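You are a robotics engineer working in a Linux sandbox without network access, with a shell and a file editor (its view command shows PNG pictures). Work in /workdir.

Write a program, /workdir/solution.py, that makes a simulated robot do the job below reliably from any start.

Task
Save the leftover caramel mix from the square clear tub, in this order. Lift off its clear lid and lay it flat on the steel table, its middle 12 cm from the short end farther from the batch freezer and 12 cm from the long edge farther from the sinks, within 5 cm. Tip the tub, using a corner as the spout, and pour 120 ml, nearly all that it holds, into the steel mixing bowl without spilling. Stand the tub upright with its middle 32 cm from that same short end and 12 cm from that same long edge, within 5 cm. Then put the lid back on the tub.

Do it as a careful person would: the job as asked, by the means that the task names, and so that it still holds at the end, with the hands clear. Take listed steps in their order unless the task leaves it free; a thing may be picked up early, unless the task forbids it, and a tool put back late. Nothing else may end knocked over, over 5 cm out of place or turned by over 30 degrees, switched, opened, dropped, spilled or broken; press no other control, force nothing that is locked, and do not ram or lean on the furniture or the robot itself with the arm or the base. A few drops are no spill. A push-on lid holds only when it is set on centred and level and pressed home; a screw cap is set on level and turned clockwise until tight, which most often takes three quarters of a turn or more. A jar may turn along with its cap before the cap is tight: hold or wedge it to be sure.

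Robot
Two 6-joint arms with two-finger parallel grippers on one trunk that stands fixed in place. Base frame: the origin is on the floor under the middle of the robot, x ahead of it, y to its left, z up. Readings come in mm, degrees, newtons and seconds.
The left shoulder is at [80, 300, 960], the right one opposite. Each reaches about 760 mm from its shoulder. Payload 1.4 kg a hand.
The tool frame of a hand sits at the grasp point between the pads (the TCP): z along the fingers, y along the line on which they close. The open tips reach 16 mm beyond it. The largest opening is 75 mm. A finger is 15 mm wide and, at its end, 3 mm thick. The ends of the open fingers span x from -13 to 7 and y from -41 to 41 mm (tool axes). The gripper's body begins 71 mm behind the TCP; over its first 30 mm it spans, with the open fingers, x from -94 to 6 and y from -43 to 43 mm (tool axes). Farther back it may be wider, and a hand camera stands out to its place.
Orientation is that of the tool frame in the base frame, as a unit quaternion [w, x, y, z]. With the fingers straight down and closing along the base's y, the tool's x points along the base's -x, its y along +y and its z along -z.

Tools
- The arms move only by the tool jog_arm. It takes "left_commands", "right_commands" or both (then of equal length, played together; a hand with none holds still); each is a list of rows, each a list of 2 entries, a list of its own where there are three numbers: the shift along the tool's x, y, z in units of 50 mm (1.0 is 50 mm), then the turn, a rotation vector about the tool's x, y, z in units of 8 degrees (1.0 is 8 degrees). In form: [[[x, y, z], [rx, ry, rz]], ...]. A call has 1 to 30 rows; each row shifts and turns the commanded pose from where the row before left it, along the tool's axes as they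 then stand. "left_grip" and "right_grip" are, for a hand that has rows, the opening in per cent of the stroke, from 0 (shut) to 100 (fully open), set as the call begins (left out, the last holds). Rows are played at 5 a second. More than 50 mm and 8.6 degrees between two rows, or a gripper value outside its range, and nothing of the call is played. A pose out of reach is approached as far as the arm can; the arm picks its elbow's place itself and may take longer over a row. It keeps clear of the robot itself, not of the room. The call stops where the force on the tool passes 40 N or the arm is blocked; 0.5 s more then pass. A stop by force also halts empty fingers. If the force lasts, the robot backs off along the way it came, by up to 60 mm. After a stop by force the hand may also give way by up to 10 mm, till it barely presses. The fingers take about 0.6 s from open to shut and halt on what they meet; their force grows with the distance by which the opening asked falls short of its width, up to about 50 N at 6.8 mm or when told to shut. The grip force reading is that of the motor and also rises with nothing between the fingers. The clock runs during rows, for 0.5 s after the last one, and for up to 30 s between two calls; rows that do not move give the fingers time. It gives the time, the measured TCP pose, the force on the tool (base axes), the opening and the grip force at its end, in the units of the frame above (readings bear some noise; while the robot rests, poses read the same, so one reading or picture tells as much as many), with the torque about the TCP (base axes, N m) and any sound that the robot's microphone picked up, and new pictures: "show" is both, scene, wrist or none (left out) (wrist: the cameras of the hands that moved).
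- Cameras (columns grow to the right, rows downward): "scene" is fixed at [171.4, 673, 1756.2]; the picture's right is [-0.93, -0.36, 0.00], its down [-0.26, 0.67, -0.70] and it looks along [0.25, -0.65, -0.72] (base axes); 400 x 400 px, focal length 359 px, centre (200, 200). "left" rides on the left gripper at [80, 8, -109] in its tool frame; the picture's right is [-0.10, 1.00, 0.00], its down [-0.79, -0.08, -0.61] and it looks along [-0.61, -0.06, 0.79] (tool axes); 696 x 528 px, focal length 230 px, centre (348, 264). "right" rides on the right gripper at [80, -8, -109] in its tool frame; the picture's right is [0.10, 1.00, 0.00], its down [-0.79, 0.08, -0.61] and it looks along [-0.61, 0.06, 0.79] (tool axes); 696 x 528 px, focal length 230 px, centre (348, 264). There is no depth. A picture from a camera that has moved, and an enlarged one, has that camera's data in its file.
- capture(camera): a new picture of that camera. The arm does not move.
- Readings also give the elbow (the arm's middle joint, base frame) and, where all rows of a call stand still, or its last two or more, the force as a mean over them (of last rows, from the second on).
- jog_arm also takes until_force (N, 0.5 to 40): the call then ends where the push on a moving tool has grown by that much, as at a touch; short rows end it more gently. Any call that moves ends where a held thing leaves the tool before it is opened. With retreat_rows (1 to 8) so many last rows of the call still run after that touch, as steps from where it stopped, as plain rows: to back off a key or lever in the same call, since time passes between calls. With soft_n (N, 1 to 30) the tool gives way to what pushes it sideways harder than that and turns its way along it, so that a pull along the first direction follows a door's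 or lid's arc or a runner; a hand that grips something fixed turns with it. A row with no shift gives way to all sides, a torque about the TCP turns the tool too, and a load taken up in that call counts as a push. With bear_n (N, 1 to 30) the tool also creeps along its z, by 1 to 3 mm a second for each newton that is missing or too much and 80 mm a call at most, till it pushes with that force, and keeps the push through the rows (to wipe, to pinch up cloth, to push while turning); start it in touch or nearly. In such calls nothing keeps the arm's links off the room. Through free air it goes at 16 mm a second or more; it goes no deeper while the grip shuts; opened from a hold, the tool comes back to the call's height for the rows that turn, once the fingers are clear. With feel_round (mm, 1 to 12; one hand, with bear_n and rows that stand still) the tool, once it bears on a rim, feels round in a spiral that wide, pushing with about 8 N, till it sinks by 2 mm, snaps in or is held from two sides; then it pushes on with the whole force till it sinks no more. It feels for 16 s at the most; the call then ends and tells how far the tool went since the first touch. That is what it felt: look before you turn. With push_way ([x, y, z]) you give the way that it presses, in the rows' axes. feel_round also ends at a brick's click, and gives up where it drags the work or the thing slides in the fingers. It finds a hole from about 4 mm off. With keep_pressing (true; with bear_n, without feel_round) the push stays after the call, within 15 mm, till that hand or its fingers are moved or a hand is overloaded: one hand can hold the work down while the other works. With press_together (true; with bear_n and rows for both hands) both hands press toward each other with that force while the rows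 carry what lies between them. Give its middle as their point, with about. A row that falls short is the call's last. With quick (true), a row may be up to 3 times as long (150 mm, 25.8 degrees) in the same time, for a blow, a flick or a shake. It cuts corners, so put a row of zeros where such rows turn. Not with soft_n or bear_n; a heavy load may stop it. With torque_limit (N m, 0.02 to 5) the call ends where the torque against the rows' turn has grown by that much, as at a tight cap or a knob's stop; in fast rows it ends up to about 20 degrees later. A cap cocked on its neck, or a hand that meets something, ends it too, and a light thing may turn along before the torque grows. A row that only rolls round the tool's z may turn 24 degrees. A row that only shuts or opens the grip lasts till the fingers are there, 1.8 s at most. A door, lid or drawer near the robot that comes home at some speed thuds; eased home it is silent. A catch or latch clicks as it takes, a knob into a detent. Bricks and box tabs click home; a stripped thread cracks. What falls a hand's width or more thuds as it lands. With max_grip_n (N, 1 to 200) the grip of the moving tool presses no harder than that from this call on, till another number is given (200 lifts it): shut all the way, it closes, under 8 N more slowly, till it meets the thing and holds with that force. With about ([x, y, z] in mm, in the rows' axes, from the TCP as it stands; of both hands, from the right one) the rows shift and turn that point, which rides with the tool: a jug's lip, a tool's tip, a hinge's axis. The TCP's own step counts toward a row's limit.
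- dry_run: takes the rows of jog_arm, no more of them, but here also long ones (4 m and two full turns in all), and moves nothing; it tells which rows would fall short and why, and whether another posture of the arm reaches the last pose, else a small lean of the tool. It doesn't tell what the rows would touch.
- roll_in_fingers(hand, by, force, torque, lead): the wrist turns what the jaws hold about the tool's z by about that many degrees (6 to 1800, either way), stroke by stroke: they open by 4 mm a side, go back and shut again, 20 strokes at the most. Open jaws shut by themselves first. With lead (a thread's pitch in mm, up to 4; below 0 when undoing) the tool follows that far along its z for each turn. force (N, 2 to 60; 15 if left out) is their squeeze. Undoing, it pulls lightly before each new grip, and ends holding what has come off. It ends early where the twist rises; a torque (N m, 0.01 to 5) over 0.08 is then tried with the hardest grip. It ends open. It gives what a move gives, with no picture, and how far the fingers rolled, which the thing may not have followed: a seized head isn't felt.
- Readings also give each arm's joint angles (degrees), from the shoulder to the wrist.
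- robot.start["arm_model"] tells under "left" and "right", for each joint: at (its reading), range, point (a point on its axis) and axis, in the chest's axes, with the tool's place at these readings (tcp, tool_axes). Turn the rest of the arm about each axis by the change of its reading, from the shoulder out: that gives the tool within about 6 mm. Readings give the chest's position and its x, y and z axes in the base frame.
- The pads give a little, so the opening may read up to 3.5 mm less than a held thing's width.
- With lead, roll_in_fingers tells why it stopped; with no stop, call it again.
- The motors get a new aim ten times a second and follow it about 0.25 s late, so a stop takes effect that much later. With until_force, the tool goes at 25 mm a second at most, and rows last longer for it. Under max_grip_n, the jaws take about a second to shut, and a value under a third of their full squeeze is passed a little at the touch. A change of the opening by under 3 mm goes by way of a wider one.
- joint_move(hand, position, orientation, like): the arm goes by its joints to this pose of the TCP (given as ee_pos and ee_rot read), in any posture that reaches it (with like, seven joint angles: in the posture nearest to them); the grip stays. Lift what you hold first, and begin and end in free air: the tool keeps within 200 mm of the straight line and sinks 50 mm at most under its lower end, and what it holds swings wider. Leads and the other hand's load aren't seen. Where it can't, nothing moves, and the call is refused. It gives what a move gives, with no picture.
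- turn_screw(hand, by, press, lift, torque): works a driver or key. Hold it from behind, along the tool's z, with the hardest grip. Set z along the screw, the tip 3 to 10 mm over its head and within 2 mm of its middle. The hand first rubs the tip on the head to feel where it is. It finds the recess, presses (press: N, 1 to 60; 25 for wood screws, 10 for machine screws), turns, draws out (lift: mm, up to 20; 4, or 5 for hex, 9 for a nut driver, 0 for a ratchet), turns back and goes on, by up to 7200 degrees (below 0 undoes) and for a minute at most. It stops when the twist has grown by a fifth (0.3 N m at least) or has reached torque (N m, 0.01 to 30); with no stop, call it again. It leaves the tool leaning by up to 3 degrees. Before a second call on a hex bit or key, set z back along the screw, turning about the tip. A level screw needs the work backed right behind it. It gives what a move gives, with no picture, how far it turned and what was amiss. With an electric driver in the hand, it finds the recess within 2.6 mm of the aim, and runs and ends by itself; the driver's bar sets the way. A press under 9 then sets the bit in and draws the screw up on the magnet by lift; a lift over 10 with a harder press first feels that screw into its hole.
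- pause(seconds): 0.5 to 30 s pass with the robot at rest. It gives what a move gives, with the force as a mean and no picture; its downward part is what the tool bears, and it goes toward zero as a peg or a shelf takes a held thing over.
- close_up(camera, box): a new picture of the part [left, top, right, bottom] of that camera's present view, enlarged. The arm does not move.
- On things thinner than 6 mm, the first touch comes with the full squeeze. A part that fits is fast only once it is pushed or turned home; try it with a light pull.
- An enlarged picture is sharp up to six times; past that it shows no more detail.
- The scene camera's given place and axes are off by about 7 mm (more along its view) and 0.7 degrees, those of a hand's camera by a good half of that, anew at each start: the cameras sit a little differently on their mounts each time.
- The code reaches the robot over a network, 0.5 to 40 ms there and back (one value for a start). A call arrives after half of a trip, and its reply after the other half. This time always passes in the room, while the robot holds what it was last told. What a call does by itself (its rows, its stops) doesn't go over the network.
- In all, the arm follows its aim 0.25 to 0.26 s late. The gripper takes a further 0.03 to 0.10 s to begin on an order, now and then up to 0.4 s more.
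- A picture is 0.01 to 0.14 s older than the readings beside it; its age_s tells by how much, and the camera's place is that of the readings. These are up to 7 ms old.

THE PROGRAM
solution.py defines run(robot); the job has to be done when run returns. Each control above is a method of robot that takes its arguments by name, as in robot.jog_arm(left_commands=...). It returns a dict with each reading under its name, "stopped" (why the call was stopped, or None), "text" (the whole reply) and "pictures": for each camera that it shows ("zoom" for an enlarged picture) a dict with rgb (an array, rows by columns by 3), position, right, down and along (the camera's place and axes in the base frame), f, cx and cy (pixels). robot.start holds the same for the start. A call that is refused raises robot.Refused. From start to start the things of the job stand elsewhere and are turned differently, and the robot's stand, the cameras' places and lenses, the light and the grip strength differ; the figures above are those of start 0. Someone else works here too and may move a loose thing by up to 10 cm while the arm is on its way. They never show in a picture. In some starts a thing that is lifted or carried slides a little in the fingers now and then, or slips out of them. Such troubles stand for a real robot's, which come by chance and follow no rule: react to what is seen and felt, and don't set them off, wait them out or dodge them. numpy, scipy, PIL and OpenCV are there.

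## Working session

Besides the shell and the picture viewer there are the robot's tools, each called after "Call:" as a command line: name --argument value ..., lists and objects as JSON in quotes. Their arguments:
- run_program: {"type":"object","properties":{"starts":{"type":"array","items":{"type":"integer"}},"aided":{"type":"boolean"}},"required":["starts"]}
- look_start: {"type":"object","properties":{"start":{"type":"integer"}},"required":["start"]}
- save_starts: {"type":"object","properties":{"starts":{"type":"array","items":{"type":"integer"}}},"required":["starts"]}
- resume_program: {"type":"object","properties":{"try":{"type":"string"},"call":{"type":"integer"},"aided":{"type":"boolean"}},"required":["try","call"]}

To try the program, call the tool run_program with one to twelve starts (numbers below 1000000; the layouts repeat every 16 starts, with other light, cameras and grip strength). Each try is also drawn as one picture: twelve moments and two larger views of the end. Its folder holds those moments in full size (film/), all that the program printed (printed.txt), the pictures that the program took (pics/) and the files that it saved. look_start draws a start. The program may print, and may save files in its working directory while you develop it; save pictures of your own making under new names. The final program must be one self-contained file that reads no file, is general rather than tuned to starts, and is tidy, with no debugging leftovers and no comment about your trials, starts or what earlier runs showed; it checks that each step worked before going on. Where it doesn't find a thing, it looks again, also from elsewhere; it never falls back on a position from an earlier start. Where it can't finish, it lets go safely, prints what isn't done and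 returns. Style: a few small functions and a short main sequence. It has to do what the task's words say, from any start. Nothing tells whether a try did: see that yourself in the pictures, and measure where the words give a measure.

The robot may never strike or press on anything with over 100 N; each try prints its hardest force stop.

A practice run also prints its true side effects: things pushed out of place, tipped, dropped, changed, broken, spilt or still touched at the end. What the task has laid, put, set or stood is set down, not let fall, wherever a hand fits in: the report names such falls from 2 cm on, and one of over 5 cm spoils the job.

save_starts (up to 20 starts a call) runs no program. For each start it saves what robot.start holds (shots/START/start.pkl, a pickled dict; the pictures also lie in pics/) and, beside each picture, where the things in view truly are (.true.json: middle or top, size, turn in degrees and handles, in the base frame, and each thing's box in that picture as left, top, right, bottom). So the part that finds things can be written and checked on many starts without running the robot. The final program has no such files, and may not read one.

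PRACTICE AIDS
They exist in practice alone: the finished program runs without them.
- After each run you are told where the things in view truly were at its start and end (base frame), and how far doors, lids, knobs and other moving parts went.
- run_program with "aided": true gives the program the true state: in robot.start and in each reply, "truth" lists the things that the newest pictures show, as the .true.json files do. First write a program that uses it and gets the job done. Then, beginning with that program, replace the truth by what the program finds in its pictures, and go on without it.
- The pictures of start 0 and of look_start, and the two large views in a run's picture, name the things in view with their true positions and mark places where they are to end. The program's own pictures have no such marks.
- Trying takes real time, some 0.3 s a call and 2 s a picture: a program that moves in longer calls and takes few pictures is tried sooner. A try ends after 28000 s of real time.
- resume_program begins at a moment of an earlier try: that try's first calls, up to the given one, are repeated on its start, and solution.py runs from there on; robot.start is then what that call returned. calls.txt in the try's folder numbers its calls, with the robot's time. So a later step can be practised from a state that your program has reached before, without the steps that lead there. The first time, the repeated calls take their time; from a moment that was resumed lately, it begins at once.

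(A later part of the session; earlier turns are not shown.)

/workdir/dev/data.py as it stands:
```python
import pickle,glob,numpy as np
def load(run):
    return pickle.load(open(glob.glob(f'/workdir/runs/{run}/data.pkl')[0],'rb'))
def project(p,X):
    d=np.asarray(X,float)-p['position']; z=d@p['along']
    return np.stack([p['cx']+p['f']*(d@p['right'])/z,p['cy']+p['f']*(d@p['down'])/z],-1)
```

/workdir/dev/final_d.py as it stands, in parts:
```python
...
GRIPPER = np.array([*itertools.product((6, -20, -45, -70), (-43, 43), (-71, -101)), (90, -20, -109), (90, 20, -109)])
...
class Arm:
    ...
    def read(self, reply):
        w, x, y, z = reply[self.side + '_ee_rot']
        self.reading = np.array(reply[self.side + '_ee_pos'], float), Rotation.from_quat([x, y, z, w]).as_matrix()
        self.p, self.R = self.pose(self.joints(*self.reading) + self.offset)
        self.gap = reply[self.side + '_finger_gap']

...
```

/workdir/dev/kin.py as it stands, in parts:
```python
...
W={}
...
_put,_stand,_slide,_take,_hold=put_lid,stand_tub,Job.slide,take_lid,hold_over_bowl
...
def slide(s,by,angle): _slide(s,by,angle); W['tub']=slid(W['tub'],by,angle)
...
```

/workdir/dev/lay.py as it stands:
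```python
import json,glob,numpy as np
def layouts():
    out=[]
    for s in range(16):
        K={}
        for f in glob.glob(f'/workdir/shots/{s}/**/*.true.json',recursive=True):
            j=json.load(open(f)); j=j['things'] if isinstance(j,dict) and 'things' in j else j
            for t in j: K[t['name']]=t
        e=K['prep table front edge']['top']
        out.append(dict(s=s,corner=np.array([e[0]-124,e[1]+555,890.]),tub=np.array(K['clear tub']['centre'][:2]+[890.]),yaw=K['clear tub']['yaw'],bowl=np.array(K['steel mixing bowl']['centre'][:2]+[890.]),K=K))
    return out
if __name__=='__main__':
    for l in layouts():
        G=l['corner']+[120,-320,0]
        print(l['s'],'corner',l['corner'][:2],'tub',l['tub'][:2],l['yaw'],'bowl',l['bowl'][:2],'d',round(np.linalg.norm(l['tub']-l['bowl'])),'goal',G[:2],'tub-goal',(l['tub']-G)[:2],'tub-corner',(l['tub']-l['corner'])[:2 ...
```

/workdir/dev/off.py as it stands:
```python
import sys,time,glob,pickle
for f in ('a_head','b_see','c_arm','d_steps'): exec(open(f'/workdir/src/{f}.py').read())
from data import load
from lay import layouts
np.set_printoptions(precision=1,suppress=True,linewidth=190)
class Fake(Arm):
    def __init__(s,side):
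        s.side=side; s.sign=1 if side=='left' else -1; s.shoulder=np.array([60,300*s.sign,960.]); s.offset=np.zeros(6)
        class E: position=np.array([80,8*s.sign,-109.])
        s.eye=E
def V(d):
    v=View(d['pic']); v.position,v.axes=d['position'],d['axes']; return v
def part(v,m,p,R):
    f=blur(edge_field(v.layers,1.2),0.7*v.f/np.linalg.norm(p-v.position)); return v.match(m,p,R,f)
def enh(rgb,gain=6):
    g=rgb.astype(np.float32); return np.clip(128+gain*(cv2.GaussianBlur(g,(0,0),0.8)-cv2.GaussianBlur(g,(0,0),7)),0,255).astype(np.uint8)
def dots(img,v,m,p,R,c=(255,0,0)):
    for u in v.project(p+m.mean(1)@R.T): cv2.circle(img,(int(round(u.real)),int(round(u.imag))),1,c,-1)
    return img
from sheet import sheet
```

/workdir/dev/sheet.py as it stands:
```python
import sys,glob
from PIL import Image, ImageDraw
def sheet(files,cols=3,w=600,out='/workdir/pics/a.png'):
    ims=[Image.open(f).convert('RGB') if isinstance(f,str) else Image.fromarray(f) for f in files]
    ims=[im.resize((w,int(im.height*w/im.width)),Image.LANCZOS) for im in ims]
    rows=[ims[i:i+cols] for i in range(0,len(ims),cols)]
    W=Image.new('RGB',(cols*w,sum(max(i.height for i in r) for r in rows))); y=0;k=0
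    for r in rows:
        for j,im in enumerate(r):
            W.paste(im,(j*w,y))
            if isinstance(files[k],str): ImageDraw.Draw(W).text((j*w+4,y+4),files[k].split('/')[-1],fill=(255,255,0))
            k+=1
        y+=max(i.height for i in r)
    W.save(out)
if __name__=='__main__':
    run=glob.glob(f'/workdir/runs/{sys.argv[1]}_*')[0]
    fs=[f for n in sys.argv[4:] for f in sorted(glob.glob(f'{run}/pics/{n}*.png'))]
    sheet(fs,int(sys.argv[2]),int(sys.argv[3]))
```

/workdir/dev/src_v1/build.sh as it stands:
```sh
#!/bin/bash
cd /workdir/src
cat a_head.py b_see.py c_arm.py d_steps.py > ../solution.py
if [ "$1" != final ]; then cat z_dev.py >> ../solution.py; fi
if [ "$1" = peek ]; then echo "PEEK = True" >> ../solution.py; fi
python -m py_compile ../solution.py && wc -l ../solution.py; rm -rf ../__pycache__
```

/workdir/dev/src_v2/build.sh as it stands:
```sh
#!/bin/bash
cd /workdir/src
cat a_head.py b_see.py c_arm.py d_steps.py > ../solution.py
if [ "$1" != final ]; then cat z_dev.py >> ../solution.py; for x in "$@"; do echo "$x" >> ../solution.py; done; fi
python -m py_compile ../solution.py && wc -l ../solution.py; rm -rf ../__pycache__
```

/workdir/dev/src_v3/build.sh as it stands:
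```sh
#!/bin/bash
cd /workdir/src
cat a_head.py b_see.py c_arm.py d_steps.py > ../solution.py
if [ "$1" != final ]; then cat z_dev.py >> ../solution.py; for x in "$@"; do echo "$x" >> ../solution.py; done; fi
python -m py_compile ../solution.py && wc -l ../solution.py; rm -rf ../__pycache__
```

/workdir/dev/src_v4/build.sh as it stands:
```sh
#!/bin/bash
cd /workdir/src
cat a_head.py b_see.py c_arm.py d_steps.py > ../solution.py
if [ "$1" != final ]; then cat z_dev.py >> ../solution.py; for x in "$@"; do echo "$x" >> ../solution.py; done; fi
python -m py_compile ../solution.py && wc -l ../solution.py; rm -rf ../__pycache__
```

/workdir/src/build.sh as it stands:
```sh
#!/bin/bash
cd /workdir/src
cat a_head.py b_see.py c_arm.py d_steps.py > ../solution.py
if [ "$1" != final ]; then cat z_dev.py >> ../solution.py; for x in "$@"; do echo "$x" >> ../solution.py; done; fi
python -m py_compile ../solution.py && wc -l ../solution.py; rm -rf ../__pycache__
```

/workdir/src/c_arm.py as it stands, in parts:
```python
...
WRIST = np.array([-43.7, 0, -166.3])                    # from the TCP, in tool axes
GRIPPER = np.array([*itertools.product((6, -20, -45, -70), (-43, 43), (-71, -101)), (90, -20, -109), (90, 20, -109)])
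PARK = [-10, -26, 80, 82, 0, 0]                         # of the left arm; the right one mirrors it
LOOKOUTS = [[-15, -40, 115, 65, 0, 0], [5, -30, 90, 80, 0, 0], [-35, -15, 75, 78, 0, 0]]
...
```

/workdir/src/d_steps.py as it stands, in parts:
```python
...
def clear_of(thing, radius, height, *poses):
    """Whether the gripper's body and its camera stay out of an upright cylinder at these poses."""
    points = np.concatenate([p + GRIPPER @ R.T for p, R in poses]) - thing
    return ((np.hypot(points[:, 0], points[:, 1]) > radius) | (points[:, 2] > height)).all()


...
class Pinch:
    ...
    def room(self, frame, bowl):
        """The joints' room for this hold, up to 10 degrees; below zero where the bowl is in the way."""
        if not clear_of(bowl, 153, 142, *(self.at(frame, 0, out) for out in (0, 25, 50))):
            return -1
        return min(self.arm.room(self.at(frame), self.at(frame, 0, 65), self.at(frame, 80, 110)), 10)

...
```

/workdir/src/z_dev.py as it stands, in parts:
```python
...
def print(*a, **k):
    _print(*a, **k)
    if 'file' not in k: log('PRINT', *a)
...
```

View /workdir/pics/c.png

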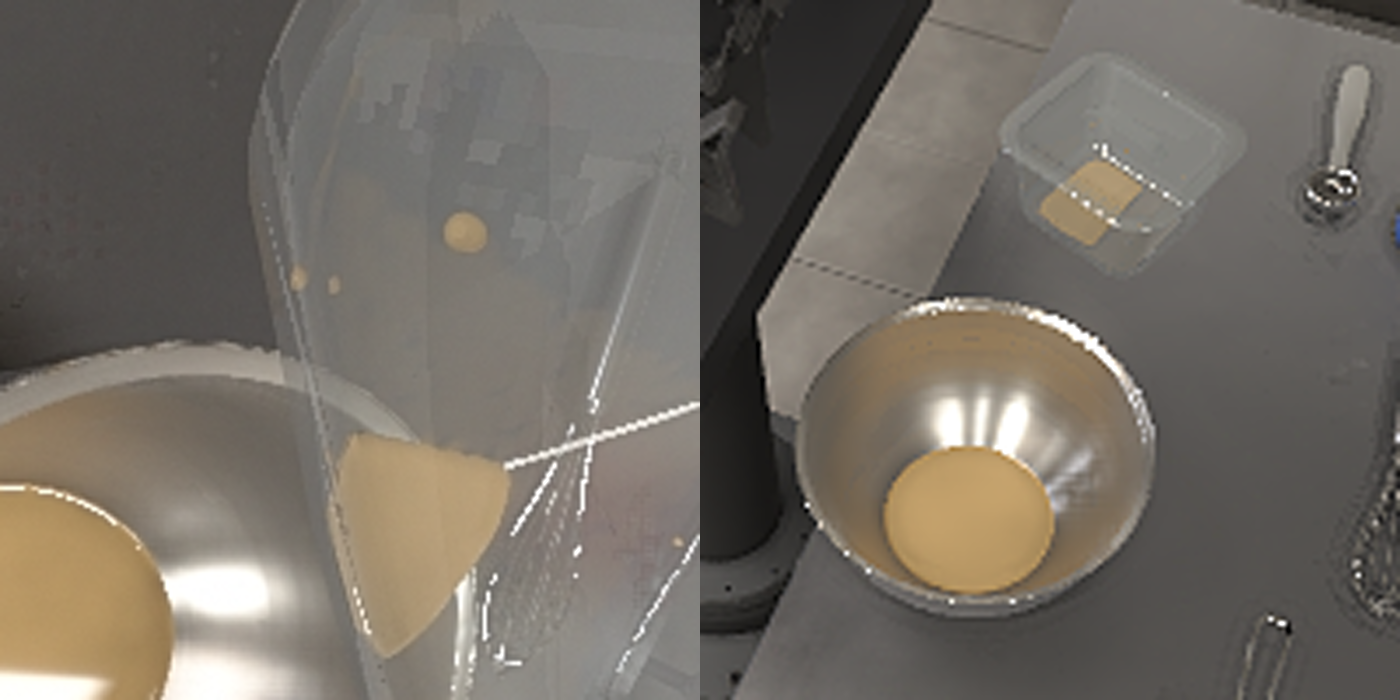

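View /workdir/runs/036_start630/film.png

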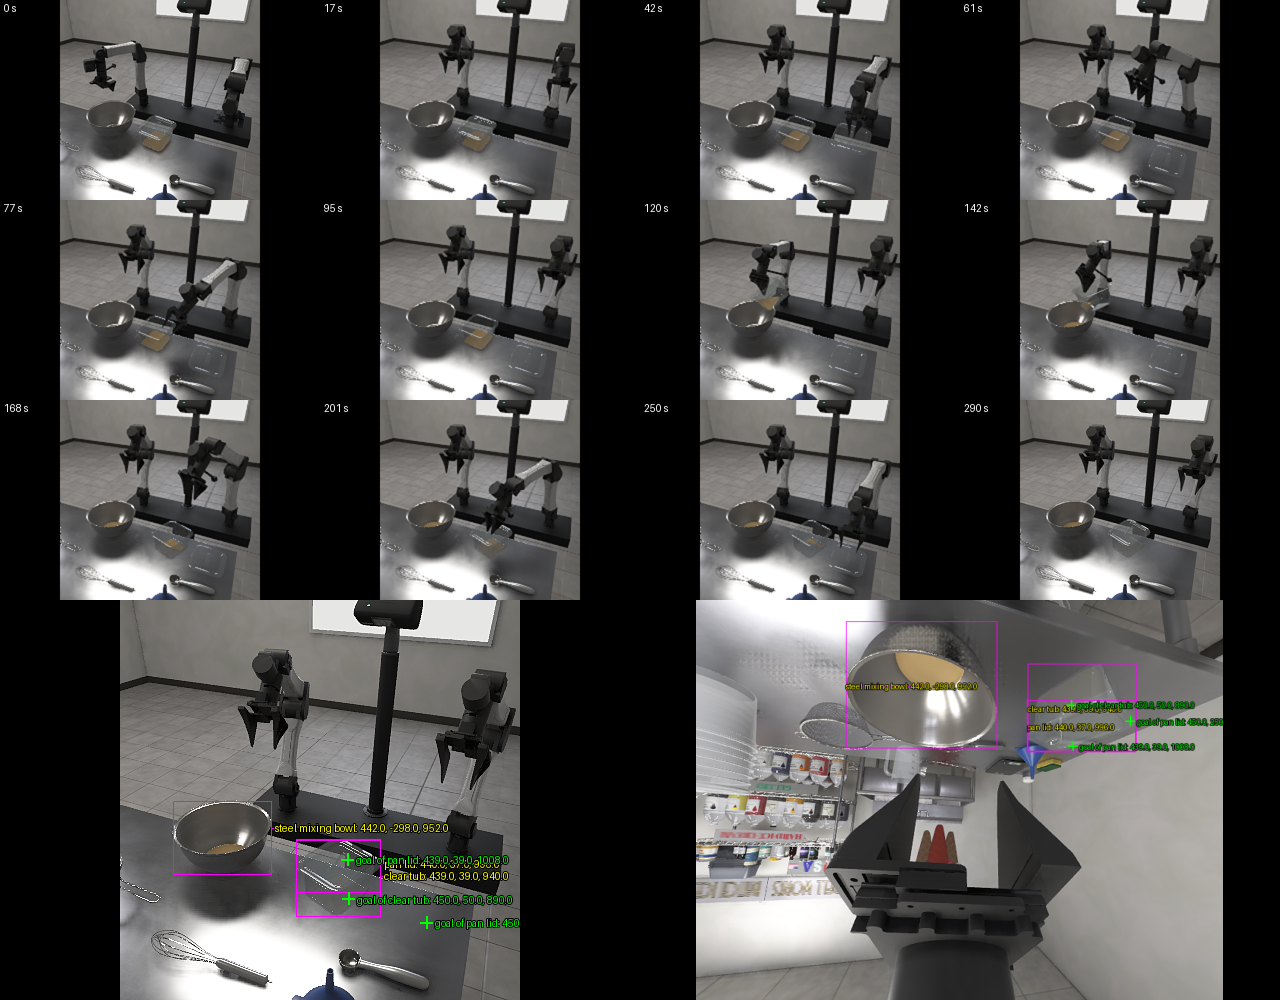

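```bash
cd /workdir && cat > solution.py <<'EOF'
def run(robot):
    for t in robot.capture(camera='scene').get('truth') or []:
        if t['name'] in ('clear tub', 'steel mixing bowl'):
            print(t['name'], t['centre'], t['yaw'], t['tilt'])
EOF
sed -n 55,150p runs/033_start521/calls.txt | awk '{printf "%s:%s:%s  ",$1,$2,substr($4,1,3)}'; ls runs | tail -20
```

```text
55:66.1:clo  56:68.3:jog  57:68.3:clo  58:70.8:jog  59:70.8:clo  60:71.4:clo  61:74.7:jog  62:77.7:jog  63:77.7:clo  64:79.5:jog  65:80.6:jog  66:82.3:jog  67:83.0:jog  68:84.8:jog  69:87.0:jog  70:88.7:jog  71:90.6:jog  72:91.5:jog  73:92.8:jog  74:94.9:jog  75:94.9:clo  76:98.1:jog  77:98.1:clo  78:100.0:jog  79:100.0:clo  80:102.9:jog  81:102.9:clo  82:103.4:clo  83:106.3:jog  84:106.3:clo  85:108.2:jog  86:109.3:jog  87:111.0:jog  88:111.7:jog  89:113.5:jog  90:113.5:clo  91:114.7:jog  92:115.6:jog  93:116.8:jog  94:117.9:jog  95:119.6:jog  96:121.5:jog  97:122.2:jog  98:126.0:jog  99:127.3:jog  100:130.3:jog  101:130.3:clo  102:130.9:clo  103:132.2:clo  104:135.7:jog  105:135.7:clo  106:137.6:jog  107:137.6:clo  108:140.2:jog  109:140.2:clo  110:140.7:clo  111:143.9:jog  112:147.2:jog  113:147.2:clo  114:149.1:jog  115:150.2:jog  116:151.9:jog  117:152.6:jog  118:154.3:jog  119:156.3:jog  120:158.0:jog  121:159.9:jog  122:160.8:jog  123:162.1:jog  124:164.2:jog  125:164.2:clo  126:167.7:jog  127:167.7:clo  128:169.7:jog  129:169.7:clo  130:172.2:jog  131:172.2:clo  132:172.7:clo  133:176.1:jog  134:176.1:clo  135:178.2:jog  136:179.3:jog  137:181.0:jog  138:181.7:jog  139:183.4:jog  140:183.4:clo  141:184.6:jog  142:185.5:jog  143:186.6:jog  144:187.8:jog  145:189.4:jog  146:193.3:jog  147:194.4:jog  148:194.4:clo  149:196.6:jog  150:198.5:jog  033_start526
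033_start527
033_start528
033_start529
033_start532
033_start535
034_start521
035_start521
036_start610
036_start611
036_start613
036_start614
036_start617
036_start626
036_start627
036_start629
036_start630
036_start633
036_start636
036_start639
```

Call:
resume_program --try "033_start521" --call 88 --aided true

```text
start 521: the program ran to its end; ended at 112 s after 1 calls; force stops 0; side effects: none; picture: runs/037_start521/film.png
truly, at the start (base frame, mm): pan lid middle [555.0, -7.0, 996.0], turned -174.0 degrees; prep table front edge top [504.0, -135.0, 890.0], turned -90.0 degrees; clear tub middle [555.0, -7.0, 940.0], turned -174.0 degrees; steel mixing bowl middle [495.0, -253.0, 952.0], turned 179.0 degrees; ice cream scoop middle [675.0, 260.0, 903.0], turned -86.0 degrees
truly, at the end (base frame, mm): pan lid middle [495.0, 291.0, 899.0], turned 180.0 degrees; prep table front edge top [504.0, -135.0, 890.0], turned -90.0 degrees; clear tub middle [550.0, 34.0, 940.0], turned 167.0 degrees; steel mixing bowl middle [495.0, -253.0, 952.0], turned 179.0 degrees; whisk middle [800.0, -80.0, 917.0], turned -87.0 degrees; ice cream scoop middle [675.0, 260.0, 903.0], turned -86.0 degrees; funnel middle [800.0, 180.0, 952.0], turned -90.0 degrees
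clear tub [550.0, 34.0, 940.0] 167.0 0
steel mixing bowl [495.0, -253.0, 952.0] 179.0 0
```

Call:
resume_program --try "033_start521" --call 124 --aided true

```text
start 521: the program ran to its end; ended at 164 s after 1 calls; force stops 0; side effects: none; picture: runs/038_start521/film.png
truly, at the start (base frame, mm): pan lid middle [555.0, -7.0, 996.0], turned -174.0 degrees; prep table front edge top [504.0, -135.0, 890.0], turned -90.0 degrees; clear tub middle [555.0, -7.0, 940.0], turned -174.0 degrees; steel mixing bowl middle [495.0, -253.0, 952.0], turned 179.0 degrees; ice cream scoop middle [675.0, 260.0, 903.0], turned -86.0 degrees
truly, at the end (base frame, mm): pan lid middle [495.0, 291.0, 899.0], turned 180.0 degrees; prep table front edge top [504.0, -135.0, 890.0], turned -90.0 degrees; clear tub middle [547.0, 2.0, 940.0], turned 141.0 degrees; steel mixing bowl middle [493.0, -260.0, 952.0], turned 168.0 degrees; ice cream scoop middle [675.0, 260.0, 903.0], turned -86.0 degrees; funnel middle [800.0, 180.0, 952.0], turned -90.0 degrees
clear tub [547.0, 2.0, 940.0] 141.0 0
steel mixing bowl [493.0, -260.0, 952.0] 168.0 0
```

```bash
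cd /workdir && cat > solution.py <<'EOF'
def run(robot):
    for k in ('left_ee_pos', 'left_ee_rot', 'left_finger_gap', 'right_ee_pos', 'right_ee_rot', 'right_finger_gap'):
        print(k, robot.start.get(k))
    for camera in ('left', 'right', 'scene'):
        reply = robot.capture(camera=camera)
    for t in reply.get('truth') or []:
        if t['name'] in ('clear tub', 'steel mixing bowl'):
            print(t['name'], t['centre'], t['yaw'], t['tilt'])
EOF
```

```text
(no output)
```

Call:
resume_program --try "033_start521" --call 117 --aided true

```text
start 521: the program ran to its end; ended at 153 s after 3 calls; force stops 0; side effects: none; picture: runs/039_start521/film.png
truly, at the start (base frame, mm): pan lid middle [555.0, -7.0, 996.0], turned -174.0 degrees; prep table front edge top [504.0, -135.0, 890.0], turned -90.0 degrees; clear tub middle [555.0, -7.0, 940.0], turned -174.0 degrees; steel mixing bowl middle [495.0, -253.0, 952.0], turned 179.0 degrees; ice cream scoop middle [675.0, 260.0, 903.0], turned -86.0 degrees
truly, at the end (base frame, mm): pan lid middle [495.0, 291.0, 899.0], turned 180.0 degrees; prep table front edge top [504.0, -135.0, 890.0], turned -90.0 degrees; clear tub middle [543.0, -38.0, 940.0], turned 129.0 degrees; steel mixing bowl middle [493.0, -260.0, 952.0], turned 168.0 degrees; whisk middle [800.0, -80.0, 917.0], turned -87.0 degrees; ice cream scoop middle [675.0, 260.0, 903.0], turned -86.0 degrees; funnel middle [800.0, 180.0, 952.0], turned -90.0 degrees
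left_ee_pos [503.0, -74.8, 955.5]
left_ee_rot [0.449, 0.474, 0.757, -0.026]
left_finger_gap 53.7
right_ee_pos [264.7, -264.4, 1188.5]
right_ee_rot [0.38, -0.083, 0.92, 0.032]
right_finger_gap 66.0
clear tub [543.0, -38.0, 940.0] 129.0 0
steel mixing bowl [493.0, -260.0, 952.0] 168.0 0
```

Call:
resume_program --try "033_start521" --call 119 --aided true

```text
start 521: the program ran to its end; ended at 156 s after 3 calls; force stops 0; side effects: gastro tub is still touched; picture: runs/040_start521/film.png
truly, at the start (base frame, mm): pan lid middle [555.0, -7.0, 996.0], turned -174.0 degrees; prep table front edge top [504.0, -135.0, 890.0], turned -90.0 degrees; clear tub middle [555.0, -7.0, 940.0], turned -174.0 degrees; steel mixing bowl middle [495.0, -253.0, 952.0], turned 179.0 degrees; ice cream scoop middle [675.0, 260.0, 903.0], turned -86.0 degrees
truly, at the end (base frame, mm): pan lid middle [495.0, 291.0, 899.0], turned 180.0 degrees; prep table front edge top [504.0, -135.0, 890.0], turned -90.0 degrees; clear tub middle [545.0, 1.0, 941.0], turned 141.0 degrees; steel mixing bowl middle [493.0, -260.0, 952.0], turned 168.0 degrees; whisk middle [800.0, -80.0, 917.0], turned -87.0 degrees; ice cream scoop middle [675.0, 260.0, 903.0], turned -86.0 degrees; funnel middle [800.0, 180.0, 952.0], turned -90.0 degrees
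left_ee_pos [519.4, -40.9, 957.7]
left_ee_rot [0.463, 0.384, 0.798, 0.021]
left_finger_gap 15.2
right_ee_pos [264.7, -264.5, 1188.4]
right_ee_rot [0.38, -0.083, 0.92, 0.032]
right_finger_gap 66.0
clear tub [545.0, 1.0, 941.0] 141.0 1
steel mixing bowl [493.0, -260.0, 952.0] 168.0 0
```

Call:
resume_program --try "033_start521" --call 93 --aided true

```text
start 521: the program ran to its end; ended at 117 s after 3 calls; force stops 0; side effects: gastro tub is still touched; picture: runs/041_start521/film.png
truly, at the start (base frame, mm): pan lid middle [555.0, -7.0, 996.0], turned -174.0 degrees; prep table front edge top [504.0, -135.0, 890.0], turned -90.0 degrees; clear tub middle [555.0, -7.0, 940.0], turned -174.0 degrees; steel mixing bowl middle [495.0, -253.0, 952.0], turned 179.0 degrees; ice cream scoop middle [675.0, 260.0, 903.0], turned -86.0 degrees
truly, at the end (base frame, mm): pan lid middle [495.0, 291.0, 899.0], turned 180.0 degrees; prep table front edge top [504.0, -135.0, 890.0], turned -90.0 degrees; clear tub middle [543.0, 29.0, 989.0], turned 167.0 degrees; steel mixing bowl middle [495.0, -253.0, 952.0], turned 179.0 degrees; whisk middle [800.0, -80.0, 917.0], turned -87.0 degrees; ice cream scoop middle [675.0, 260.0, 903.0], turned -86.0 degrees; funnel middle [800.0, 180.0, 952.0], turned -90.0 degrees
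left_ee_pos [259.5, 261.7, 1192.0]
left_ee_rot [0.382, 0.084, 0.92, -0.033]
left_finger_gap 65.7
right_ee_pos [547.2, -37.0, 1007.2]
right_ee_rot [0.436, 0.186, 0.876, 0.087]
right_finger_gap 15.1
clear tub [543.0, 29.0, 989.0] 167.0 3
steel mixing bowl [495.0, -253.0, 952.0] 179.0 0
```

```bash
cd /workdir && src/build.sh final >/dev/null; cd dev && cat > t60.py <<'EOF'
exec(open('off.py').read())
p=np.array([503.0,-74.8,955.5]); w,x,y,z=[0.449,0.474,0.757,-0.026]; R=Rotation.from_quat([x,y,z,w]).as_matrix()
print('axes',R.T.round(2))
bowl=np.array([495,-253,890.])
F=np.array([(x,s*y,z) for x in (-13,7) for s in (-1,1) for y,z in ((31,16),(36,-10),(40,-40),(43,-71))])
for name,P in (('body',GRIPPER),('finger',F)):
    q=p+P@R.T-bowl
    for a,b in zip(P,q):
        r=np.hypot(*b[:2])
        if r<190: print(name,a,'r',round(r),'z',round(b[2]))
EOF
python3 t60.py; python3 - <<'EOF'
import glob,numpy as np,cv2
from PIL import Image
fs=sorted(glob.glob('/workdir/runs/039_start521/pics/*.png')); print(fs)
ims=[cv2.resize(np.array(Image.open(f).convert('RGB')),None,fx=528/Image.open(f).size[1],fy=528/Image.open(f).size[1]) for f in fs[-3:]]
Image.fromarray(np.hstack(ims)).save('/workdir/pics/c.png')
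EOF
cat kin.py
```

```text
axes [[-0.1  0.7 -0.7]
 [ 0.7  0.6  0.4]
 [ 0.7 -0.5 -0.6]]
body [-20 -43 -71] r 186 z 105
body [-45 -43 -71] r 169 z 123
body [ -45  -43 -101] r 190 z 141
body [-70 -43 -71] r 151 z 140
body [ -70  -43 -101] r 172 z 158
body [-70  43 -71] r 186 z 174
finger [-13 -31  16] r 145 z 53
finger [-13 -36 -10] r 156 z 67
finger [-13 -40 -40] r 172 z 83
finger [-13  31  16] r 184 z 77
finger [  7 -31  16] r 159 z 39
finger [  7 -36 -10] r 170 z 53
finger [  7 -40 -40] r 186 z 69
['/workdir/runs/039_start521/pics/145_left.png', '/workdir/runs/039_start521/pics/146_right.png', '/workdir/runs/039_start521/pics/147_scene.png']
"""Whole job on ideal joints with true places in the place of seeing: finds gaps in reach."""
exec(open('/workdir/dev/off.py').read())
import traceback,collections
from multiprocessing import Pool
L=layouts()
class Robot:
    class Refused(Exception): pass
    def pause(s,**k): pass
class K(Arm):
    def __init__(s,side,offset):
        Fake.__init__(s,side); s.offset=offset; s.robot=Robot(); s.picked,s.doubted=None,np.zeros(3); s.gap=17
        s.aim=s.pose(np.multiply(PARK,[s.sign,1,1,1,1,1])+offset); s.p,s.R=s.aim; s.low=99
    def settle(s): pass
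    def follow(s,poses,step=30,turn_step=6,**k):
        way=[s.aim]
        for g in poses: way+=between(way[-1],g,step,turn_step)
        if poses and s.room(*way[1:])<min(-2,s.room(way[0])-0.5):
            q=np.array([s.joints(*w) for w in way])-s.offset; m=np.minimum(q-LOW,HIGH-q); i,j=np.unravel_index(m.argmin(),m.shape)
            who='.'.join(f.name for f in traceback.extract_stack()[:-1] if f.name not in('move','shift','swing','posture'))
            raise Trouble(f"{who.split('one.')[-1].replace('attempt.','')} {s.side} joint {j} {'end' if i==len(way)-1 else 'mid'}|{q[i].round()} {way[-1][0].round()}")
        s.aim=way[-1]; s.p,s.R=s.aim; return True
    def lower(s,p,R):
        for h in (64,48,36,24): s.move(*s.raised((p,R),h))
        s.move(p+UP*12,R); s.move(p+UP*4,R); return True
W={}
def find(arm,name,model,*places,**k):
    arm.swing(*viewpoint(arm,places[0]+model.mean((0,1))*0.8,340,0)); p,R=W[name]
    return p+np.r_[W['rng'].normal(0,4,2),0]+W['sh']*(arm.sign<0),turn('z',heading(R)+W['rng'].normal(0,1))
def confirm(arm,model,thing): return thing[0]+np.r_[W['rng'].normal(0,3,2),0],thing[1]
def watch(arm,tub): arm.posture(PARK); return lambda:None
def spot(arm,model,near): return W['bowl'][0]+W['sh'],np.eye(3)
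def caramel_left(p): W['n']+=1; return 25 if W['n']<W['tips'] else 10
def lid_offset(*a): return 1
def mv(p,ok):
    for _ in range(200):
        a,r=W['rng'].uniform(0,6.28),W['rng'].uniform(25,100); q=p+[r*np.cos(a),r*np.sin(a),0]
        if ok(q): return q
    return p
_put,_stand,_slide,_take,_hold=put_lid,stand_tub,Job.slide,take_lid,hold_over_bowl
def take_lid(arm,lid,goal,tub):
    skew=lid_grasp(arm,lid,goal,tub)[1]; r=_take(arm,lid,goal,tub)
    if on_tub(lid[0]): W['tub']=W['tub'][0],turn('z',skew)@W['tub'][1]
    return r
def put_lid(arm,goal,lean):
    _put(arm,goal,lean); W['lid']=goal
def hold_over_bowl(pinch,bowl):
    if W['mode']=='bowl2' and not W.get('done'): W['done']=1; W['bowl']=mv(W['bowl'][0],lambda q:q[0]>W['c'][0]+70 and apart(q,W['tub'][0])>225),np.eye(3)
    return _hold(pinch,bowl)
def stand_tub(pinch,goal,bowl):
    arm=pinch.arm; lo=arm.lower
    def lower(p,R): W['R']=R; return lo(p,R)
    arm.lower=lower
    try: place=_stand(pinch,goal,bowl)
    finally: del arm.lower
    W['tub']=place-W['sh']+np.r_[W['rng'].normal(0,7,2),0],W['R']@pinch.R.T@turn('z',90*pinch.quarter+W['rng'].normal(0,4))
    if W['mode']=='lid': W['lid']=mv(W['lid'][0],lambda q:q[0]>W['c'][0]+60 and q[1]<W['c'][1]-60 and apart(q,place)>168),turn('z',W['rng'].normal(0,10))
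    return place
def slide(s,by,angle): _slide(s,by,angle); W['tub']=slid(W['tub'],by,angle)
Job.slide=slide
def one(a):
    k,mode=a; rng=np.random.default_rng(k); l=L[k%16]; j=Job.__new__(Job); W.clear(); out=[]
    globals()['print']=lambda *a:out.append(a[0])
    j.left,j.right=(K(s,np.r_[0,0,0,rng.uniform(-7,7,3)]) for s in ('left','right'))
    tub=l['tub'],turn('z',l['yaw']); W.update(rng=rng,mode=mode,tub=tub,bowl=(l['bowl'].copy(),np.eye(3)),n=0,tips=rng.integers(1,4),c=l['corner'],sh=np.r_[rng.normal(0,11,2),rng.normal(0,4)])
    if mode=='tub': W['tub']=tub=mv(tub[0],lambda q:q[0]>l['corner'][0]+70 and apart(q,l['bowl'])>225),turn('z',rng.normal(0,10))@tub[1]
    if mode=='bowl': W['bowl']=mv(l['bowl'],lambda q:q[0]>l['corner'][0]+70 and apart(q,tub[0])>225),np.eye(3)
    W['lid']=tub[0]+SEAT,tub[1]
    j.tub,j.lid,j.bowl,j.corner,j.pinch,j.shift,j.caramel=tub,W['lid'],l['bowl'].copy(),l['corner']+np.r_[rng.normal(0,5,2),0],None,np.zeros(3),FULL
    steps=[j.lay_lid,j.empty_tub,j.place_tub,j.close_tub]
    while steps and j.attempt(steps[0]): steps.pop(0)
    j.withdraw(); del globals()['print']
    return k,steps[0].__name__ if steps else '',out
if __name__=='__main__':
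    n=int(sys.argv[1])
    with Pool(2) as P:
        for mode in sys.argv[2:]:
            R=P.map(one,[(k,mode) for k in range(n)],4)
            print('==',mode,'failed',[(k,k%16,f) for k,f,_ in R if f],'with trouble',sum(bool(o) for _,_,o in R),'of',n)
            C=collections.defaultdict(list)
            for k,_,o in R:
                for t in o: C[t.split('|')[0]].append((k,t.split('|')[-1]))
            for t,v in sorted(C.items(),key=lambda x:-len(x[1])): print('  ',len(set(k for k,_ in v)),t[9:],'layouts',sorted(set(k%16 for k,_ in v)),v[0] if '[' in v[0][1] else v[0][0])
```

View /workdir/pics/c.png

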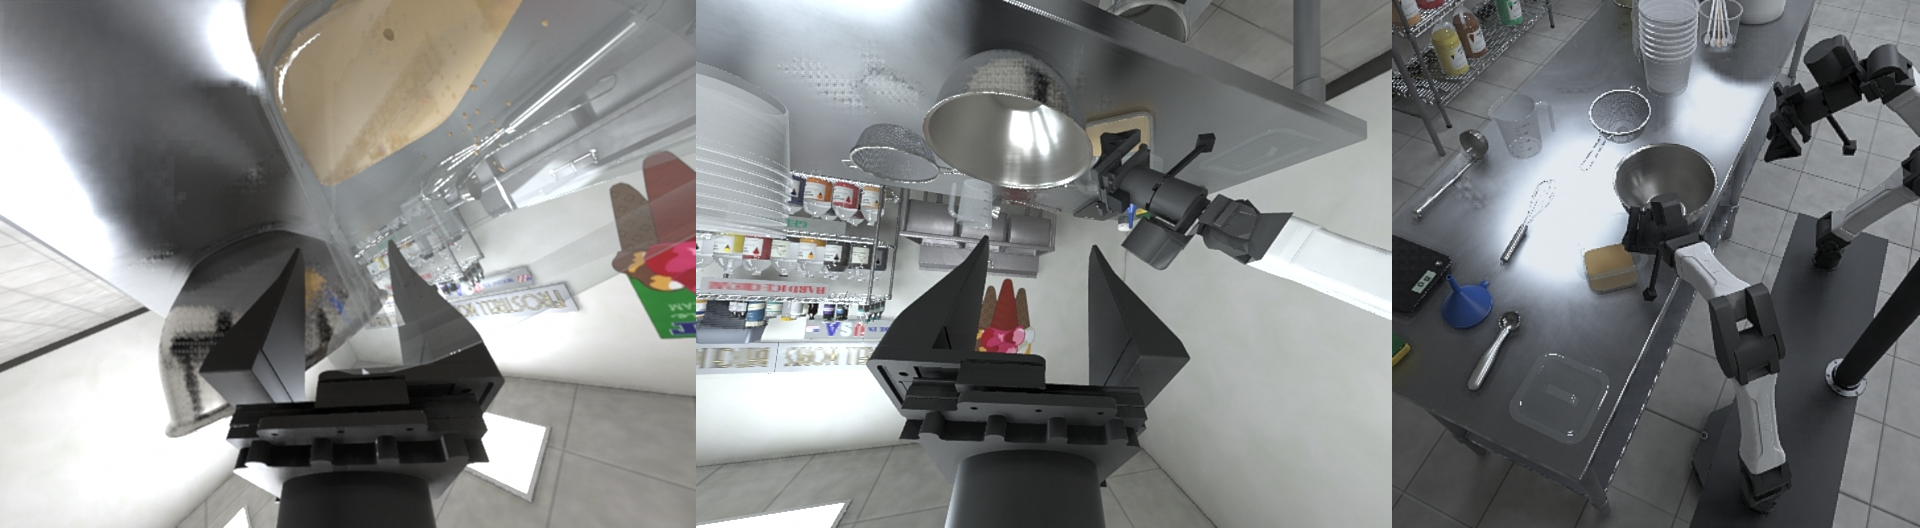

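```bash
cd /workdir && cp -r src dev/src_v5 && python3 - <<'EOF'
import re
p='src/c_arm.py'; s=open(p).read()
s=s.replace("""GRIPPER = np.array([*itertools.product((6, -20, -45, -70), (-43, 43), (-71, -101)), (90, -20, -109), (90, 20, -109)])
""","""GRIPPER = np.array([*itertools.product((-13,), (-30, 30), (16, -15, -45)),                  # fingers, body, camera
                    *itertools.product((6, -20, -45, -70), (-43, 43), (-71, -101)), (90, -20, -109), (90, 20, -109)])
""")
open(p,'w').write(s)
p='src/d_steps.py'; s=open(p).read()
s=s.replace("Whether the gripper's body and its camera stay out of","Whether the gripper and its camera stay out of")
s=s.replace("for out in (0, 25, 50))","for out in (0, 25, 50, 70))")
open(p,'w').write(s)
EOF
cd dev && python3 - <<'EOF'
s=open('kin.py').read()
s=s.replace("def slide(s,by,angle): _slide(s,by,angle);","def slide(s,by,angle): W['slides']=W.get('slides',0)+1; _slide(s,by,angle);")
s=s.replace("return k,steps[0].__name__ if steps else '',out","return k,steps[0].__name__ if steps else '',out,W.get('slides',0)")
s=s.replace("R=P.map(one,[(k,mode) for k in range(n)],4)","R=P.map(one,[(k,mode) for k in range(n)],4); print('slides',np.bincount([r[3] for r in R])); R=[r[:3] for r in R]")
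open('kin.py','w').write(s)
EOF
time timeout 560 python3 kin.py 320 none tub
```

```text
slides [141 178   1]
== none failed [] with trouble 0 of 320
slides [190 119  11]
== tub failed [] with trouble 2 of 320
   1 the tub is out of reach layouts [4] 52
   1 there is no place from which the tub can be poured layouts [15] 175
real	1m22.271s
user	2m42.605s
sys	0m0.099s
```

```bash
cd /workdir/dev && time timeout 570 python3 kin.py 400 lid bowl bowl2 tub
```

```text
slides [176 220   4]
== lid failed [] with trouble 3 of 400
   2 the lid is out of reach layouts [1, 3] 193
   1 close_tub.move_lid.take_lid.take_lid left joint 2 end layouts [1] (289, '[ 6. 71. 17. 34. 12.  7.] [736. 357. 931.]')
slides [229 162   8   1]
== bowl failed [] with trouble 1 of 400
   1 empty_tub.pour.hold_over_bowl.hold_over_bowl right joint 2 mid layouts [1] (81, '[ 3. 40. 27. 62.  0. 57.] [ 618. -236. 1128.]')
slides [175 220   5]
== bowl2 failed [] with trouble 3 of 400
   2 the tub could not be brought over the bowl layouts [1] 81
   1 empty_tub.pour.hold_over_bowl.hold_over_bowl right joint 2 mid layouts [1] (289, '[ 8. 41. 26. 68. -6. 58.] [ 611. -186. 1127.]')
slides [228 159  13]
== tub failed [] with trouble 2 of 400
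   1 the tub is out of reach layouts [4] 52
   1 there is no place from which the tub can be poured layouts [15] 175
real	3m17.961s
user	6m32.398s
sys	0m0.127s
```

```bash
cd /workdir/dev && sed "s#exec(open('/workdir/dev/off.py').read())#exec(open('/workdir/dev/off.py').read().replace('/workdir/src/','/workdir/dev/src_v5/'))#" kin.py > kin_old.py && time timeout 570 python3 kin_old.py 320 none tub bowl bowl2
```

```text
slides [163 154   2   1]
== none failed [] with trouble 0 of 320
slides [193 117  10]
== tub failed [] with trouble 1 of 320
   1 there is no place from which the tub can be poured layouts [15] 175
slides [185 127   7   1]
== bowl failed [] with trouble 1 of 320
   1 empty_tub.pour.hold_over_bowl.hold_over_bowl right joint 2 mid layouts [1] (81, '[ 3. 40. 27. 62.  0. 57.] [ 618. -236. 1128.]')
slides [164 150   5   1]
== bowl2 failed [] with trouble 3 of 320
   2 the tub could not be brought over the bowl layouts [1] 81
   1 empty_tub.pour.hold_over_bowl.hold_over_bowl right joint 2 mid layouts [1] (289, '[ 8. 41. 26. 68. -6. 58.] [ 611. -186. 1127.]')
real	2m41.864s
user	5m17.840s
sys	0m0.163s
```

```bash
cd /workdir && src/build.sh final && cp solution.py dev/final_e.py && diff dev/final_d.py solution.py; awk 'length>120' solution.py | wc -l; python3 -m pyflakes solution.py 2>&1 | head
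```

```text
932 ../solution.py
256c256,257
< GRIPPER = np.array([*itertools.product((6, -20, -45, -70), (-43, 43), (-71, -101)), (90, -20, -109), (90, 20, -109)])
---
> GRIPPER = np.array([*itertools.product((-13,), (-30, 30), (16, -15, -45)),                  # fingers, body, camera
>                     *itertools.product((6, -20, -45, -70), (-43, 43), (-71, -101)), (90, -20, -109), (90, 20, -109)])
523c524
<     """Whether the gripper's body and its camera stay out of an upright cylinder at these poses."""
---
>     """Whether the gripper and its camera stay out of an upright cylinder at these poses."""
614c615
<         if not clear_of(bowl, 153, 142, *(self.at(frame, 0, out) for out in (0, 25, 50))):
---
>         if not clear_of(bowl, 153, 142, *(self.at(frame, 0, out) for out in (0, 25, 50, 70))):
0
python3.13: No module named pyflakes
```

Call:
run_program --starts '[704,705,706,708,710,711,712,713,714,715,716,718]'

```text
start 704: the program ran to its end; ended at 218 s after 162 calls; force stops 0; side effects: none; picture: runs/042_start704/film.png
truly, at the start (base frame, mm): pan lid middle [514.0, 12.0, 996.0], turned -8.0 degrees; prep table front edge top [504.0, -135.0, 890.0], turned -90.0 degrees; clear tub middle [514.0, 12.0, 940.0], turned -9.0 degrees; steel mixing bowl middle [530.0, -240.0, 952.0], turned -90.0 degrees; ice cream scoop middle [675.0, 260.0, 903.0], turned -86.0 degrees
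truly, at the end (base frame, mm): pan lid middle [499.0, 101.0, 996.0], turned -21.0 degrees; prep table front edge top [504.0, -135.0, 890.0], turned -90.0 degrees; clear tub middle [498.0, 103.0, 940.0], turned -21.0 degrees; steel mixing bowl middle [530.0, -240.0, 952.0], turned -90.0 degrees
truly, parts that move: kitchen scale tare button slides from 0 (shut) to 2 (open) mm: -0 at the start, -0 to -0 on the way, -0 at the end
Done.

start 705: the program ran to its end; ended at 215 s after 152 calls; force stops 0; side effects: none; picture: runs/042_start705/film.png
truly, at the start (base frame, mm): pan lid middle [594.0, 71.0, 996.0], turned -178.0 degrees; prep table front edge top [654.0, -85.0, 890.0], turned -90.0 degrees; clear tub middle [594.0, 71.0, 940.0], turned -178.0 degrees; steel mixing bowl middle [639.0, -260.0, 952.0], turned -83.0 degrees; ice cream scoop middle [825.0, 310.0, 903.0], turned -86.0 degrees
truly, at the end (base frame, mm): pan lid middle [627.0, 126.0, 996.0], turned 163.0 degrees; prep table front edge top [654.0, -85.0, 890.0], turned -90.0 degrees; clear tub middle [626.0, 127.0, 940.0], turned 163.0 degrees; steel mixing bowl middle [639.0, -260.0, 952.0], turned -83.0 degrees
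Done.

start 706: the program ran to its end; ended at 237 s after 173 calls; force stops 0; side effects: none; picture: runs/042_start706/film.png
truly, at the start (base frame, mm): pan lid middle [509.0, -10.0, 996.0], turned -178.0 degrees; prep table front edge top [504.0, -135.0, 890.0], turned -90.0 degrees; clear tub middle [509.0, -10.0, 940.0], turned -178.0 degrees; steel mixing bowl middle [530.0, -240.0, 952.0], turned -90.0 degrees; ice cream scoop middle [675.0, 260.0, 903.0], turned -86.0 degrees
truly, at the end (base frame, mm): pan lid middle [506.0, 111.0, 996.0], turned 161.0 degrees; prep table front edge top [504.0, -135.0, 890.0], turned -90.0 degrees; clear tub middle [506.0, 113.0, 940.0], turned 161.0 degrees; steel mixing bowl middle [530.0, -240.0, 952.0], turned -90.0 degrees
truly, parts that move: kitchen scale tare button slides from 0 (shut) to 2 (open) mm: -0 at the start, -0 to -0 on the way, -0 at the end
Done.

start 708: the program ran to its end; ended at 193 s after 145 calls; force stops 0; side effects: none; picture: runs/042_start708/film.png
truly, at the start (base frame, mm): pan lid middle [589.0, -56.0, 996.0], turned -10.0 degrees; prep table front edge top [604.0, -135.0, 890.0], turned -90.0 degrees; clear tub middle [589.0, -56.0, 940.0], turned -10.0 degrees; steel mixing bowl middle [586.0, -355.0, 952.0], turned 5.0 degrees; ice cream scoop middle [775.0, 260.0, 903.0], turned -86.0 degrees
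truly, at the end (base frame, mm): pan lid middle [595.0, 110.0, 996.0], turned -19.0 degrees; prep table front edge top [604.0, -135.0, 890.0], turned -90.0 degrees; clear tub middle [595.0, 111.0, 940.0], turned -19.0 degrees; steel mixing bowl middle [586.0, -355.0, 952.0], turned 5.0 degrees
Done.

start 710: the program ran to its end; ended at 187 s after 143 calls; force stops 0; side effects: none; picture: runs/042_start710/film.png
truly, at the start (base frame, mm): pan lid middle [430.0, -33.0, 996.0], turned 172.0 degrees; prep table front edge top [454.0, -185.0, 890.0], turned -90.0 degrees; clear tub middle [430.0, -33.0, 940.0], turned 172.0 degrees; steel mixing bowl middle [442.0, -298.0, 952.0], turned -91.0 degrees; ice cream scoop middle [625.0, 210.0, 903.0], turned -86.0 degrees
truly, at the end (base frame, mm): pan lid middle [451.0, 53.0, 996.0], turned 160.0 degrees; prep table front edge top [454.0, -185.0, 890.0], turned -90.0 degrees; clear tub middle [450.0, 52.0, 940.0], turned 160.0 degrees; steel mixing bowl middle [442.0, -298.0, 952.0], turned -92.0 degrees
Done.

start 711: the program ran to its end; ended at 219 s after 170 calls; force stops 0; side effects: none; picture: runs/042_start711/film.png
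truly, at the start (base frame, mm): pan lid middle [452.0, 83.0, 996.0], turned 173.0 degrees; prep table front edge top [504.0, -85.0, 890.0], turned -90.0 degrees; clear tub middle [452.0, 83.0, 940.0], turned 173.0 degrees; steel mixing bowl middle [485.0, -267.0, 952.0], turned 95.0 degrees; ice cream scoop middle [675.0, 310.0, 903.0], turned -86.0 degrees
truly, at the end (base frame, mm): pan lid middle [498.0, 163.0, 996.0], turned 159.0 degrees; prep table front edge top [504.0, -85.0, 890.0], turned -90.0 degrees; clear tub middle [498.0, 165.0, 940.0], turned 159.0 degrees; steel mixing bowl middle [485.0, -267.0, 952.0], turned 95.0 degrees
Trouble: the left hand lost what it held
Done.

start 712: the program ran to its end; ended at 388 s after 294 calls; force stops 0; side effects: none; picture: runs/042_start712/film.png
truly, at the start (base frame, mm): pan lid middle [614.0, 4.0, 996.0], turned 91.0 degrees; prep table front edge top [604.0, -135.0, 890.0], turned -90.0 degrees; clear tub middle [614.0, 4.0, 940.0], turned 91.0 degrees; steel mixing bowl middle [595.0, -320.0, 952.0], turned -87.0 degrees; ice cream scoop middle [775.0, 260.0, 903.0], turned -86.0 degrees
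truly, at the end (base frame, mm): pan lid middle [591.0, 75.0, 996.0], turned 159.0 degrees; prep table front edge top [604.0, -135.0, 890.0], turned -90.0 degrees; clear tub middle [593.0, 75.0, 940.0], turned 159.0 degrees; steel mixing bowl middle [596.0, -334.0, 952.0], turned -94.0 degrees
truly, parts that move: kitchen scale tare button slides from 0 (shut) to 2 (open) mm: -0 at the start, -0 to -0 on the way, -0 at the end
Trouble: the lid met nothing to rest on
Trouble: the right arm stopped: stopped in row 4 (right hand): the held thing left the tool; the commanded pose is now the measured one
Done.

start 713: the program ran to its end; ended at 342 s after 251 calls; force stops 0; side effects: none; picture: runs/042_start713/film.png
truly, at the start (base frame, mm): pan lid middle [555.0, -7.0, 996.0], turned -174.0 degrees; prep table front edge top [504.0, -135.0, 890.0], turned -90.0 degrees; clear tub middle [555.0, -7.0, 940.0], turned -174.0 degrees; steel mixing bowl middle [495.0, -253.0, 952.0], turned 179.0 degrees; ice cream scoop middle [675.0, 260.0, 903.0], turned -86.0 degrees
truly, at the end (base frame, mm): pan lid middle [500.0, 99.0, 996.0], turned 158.0 degrees; prep table front edge top [504.0, -135.0, 890.0], turned -90.0 degrees; clear tub middle [499.0, 99.0, 940.0], turned 158.0 degrees; steel mixing bowl middle [495.0, -253.0, 952.0], turned 179.0 degrees
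truly, parts that move: kitchen scale tare button slides from 0 (shut) to 2 (open) mm: -0 at the start, -0 to -0 on the way, -0 at the end
Trouble: the left hand lost what it held
Trouble: the left arm stopped: stopped in row 9 (left hand): the held thing left the tool; the commanded pose is now the measured one
Trouble: the left arm stopped: stopped in row 7 (left hand): the held thing left the tool; the commanded pose is now the measured one
Done.

start 714: the program ran to its end; ended at 184 s after 140 calls; force stops 0; side effects: none; picture: runs/042_start714/film.png
truly, at the start (base frame, mm): pan lid middle [470.0, 3.0, 996.0], turned 1.0 degrees; prep table front edge top [504.0, -135.0, 890.0], turned -90.0 degrees; clear tub middle [470.0, 3.0, 940.0], turned 1.0 degrees; steel mixing bowl middle [490.0, -293.0, 952.0], turned 173.0 degrees; ice cream scoop middle [675.0, 260.0, 903.0], turned -86.0 degrees
truly, at the end (base frame, mm): pan lid middle [507.0, 95.0, 996.0], turned -19.0 degrees; prep table front edge top [504.0, -135.0, 890.0], turned -90.0 degrees; clear tub middle [507.0, 97.0, 940.0], turned -19.0 degrees; steel mixing bowl middle [490.0, -293.0, 952.0], turned 173.0 degrees
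truly, parts that move: kitchen scale tare button slides from 0 (shut) to 2 (open) mm: -0 at the start, -0 to -0 on the way, -0 at the end
Done.

start 715: the program ran to its end; ended at 187 s after 144 calls; force stops 0; side effects: none; picture: runs/042_start715/film.png
truly, at the start (base frame, mm): pan lid middle [458.0, 20.0, 996.0], turned 4.0 degrees; prep table front edge top [504.0, -135.0, 890.0], turned -90.0 degrees; clear tub middle [458.0, 20.0, 940.0], turned 4.0 degrees; steel mixing bowl middle [530.0, -240.0, 952.0], turned -90.0 degrees; ice cream scoop middle [675.0, 260.0, 903.0], turned -86.0 degrees
truly, at the end (base frame, mm): pan lid middle [509.0, 101.0, 996.0], turned -19.0 degrees; prep table front edge top [504.0, -135.0, 890.0], turned -90.0 degrees; clear tub middle [508.0, 101.0, 940.0], turned -19.0 degrees; steel mixing bowl middle [530.0, -240.0, 952.0], turned -90.0 degrees
truly, parts that move: kitchen scale tare button slides from 0 (shut) to 2 (open) mm: -0 at the start, -0 to -0 on the way, -0 at the end
Done.

start 716: the program ran to its end; ended at 225 s after 163 calls; force stops 0; side effects: none; picture: runs/042_start716/film.png
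truly, at the start (base frame, mm): pan lid middle [566.0, -16.0, 996.0], turned -82.0 degrees; prep table front edge top [504.0, -135.0, 890.0], turned -90.0 degrees; clear tub middle [566.0, -16.0, 940.0], turned -82.0 degrees; steel mixing bowl middle [490.0, -297.0, 952.0], turned -175.0 degrees; ice cream scoop middle [675.0, 260.0, 903.0], turned -86.0 degrees
truly, at the end (base frame, mm): pan lid middle [494.0, 95.0, 996.0], turned -46.0 degrees; prep table front edge top [504.0, -135.0, 890.0], turned -90.0 degrees; clear tub middle [494.0, 97.0, 940.0], turned -46.0 degrees; steel mixing bowl middle [490.0, -297.0, 952.0], turned -175.0 degrees
truly, parts that move: kitchen scale tare button slides from 0 (shut) to 2 (open) mm: -0 at the start, -0 to -0 on the way, -0 at the end
Done.

start 718: the program ran to its end; ended at 231 s after 171 calls; force stops 0; side effects: none; picture: runs/042_start718/film.png
truly, at the start (base frame, mm): pan lid middle [459.0, -5.0, 996.0], turned 175.0 degrees; prep table front edge top [504.0, -135.0, 890.0], turned -90.0 degrees; clear tub middle [459.0, -5.0, 940.0], turned 175.0 degrees; steel mixing bowl middle [530.0, -240.0, 952.0], turned -90.0 degrees; ice cream scoop middle [675.0, 260.0, 903.0], turned -86.0 degrees
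truly, at the end (base frame, mm): pan lid middle [507.0, 98.0, 996.0], turned 157.0 degrees; prep table front edge top [504.0, -135.0, 890.0], turned -90.0 degrees; clear tub middle [507.0, 99.0, 940.0], turned 157.0 degrees; steel mixing bowl middle [530.0, -240.0, 952.0], turned -90.0 degrees
truly, parts that move: kitchen scale tare button slides from 0 (shut) to 2 (open) mm: -0 at the start, -0 to -0 on the way, -0 at the end
Done.
```

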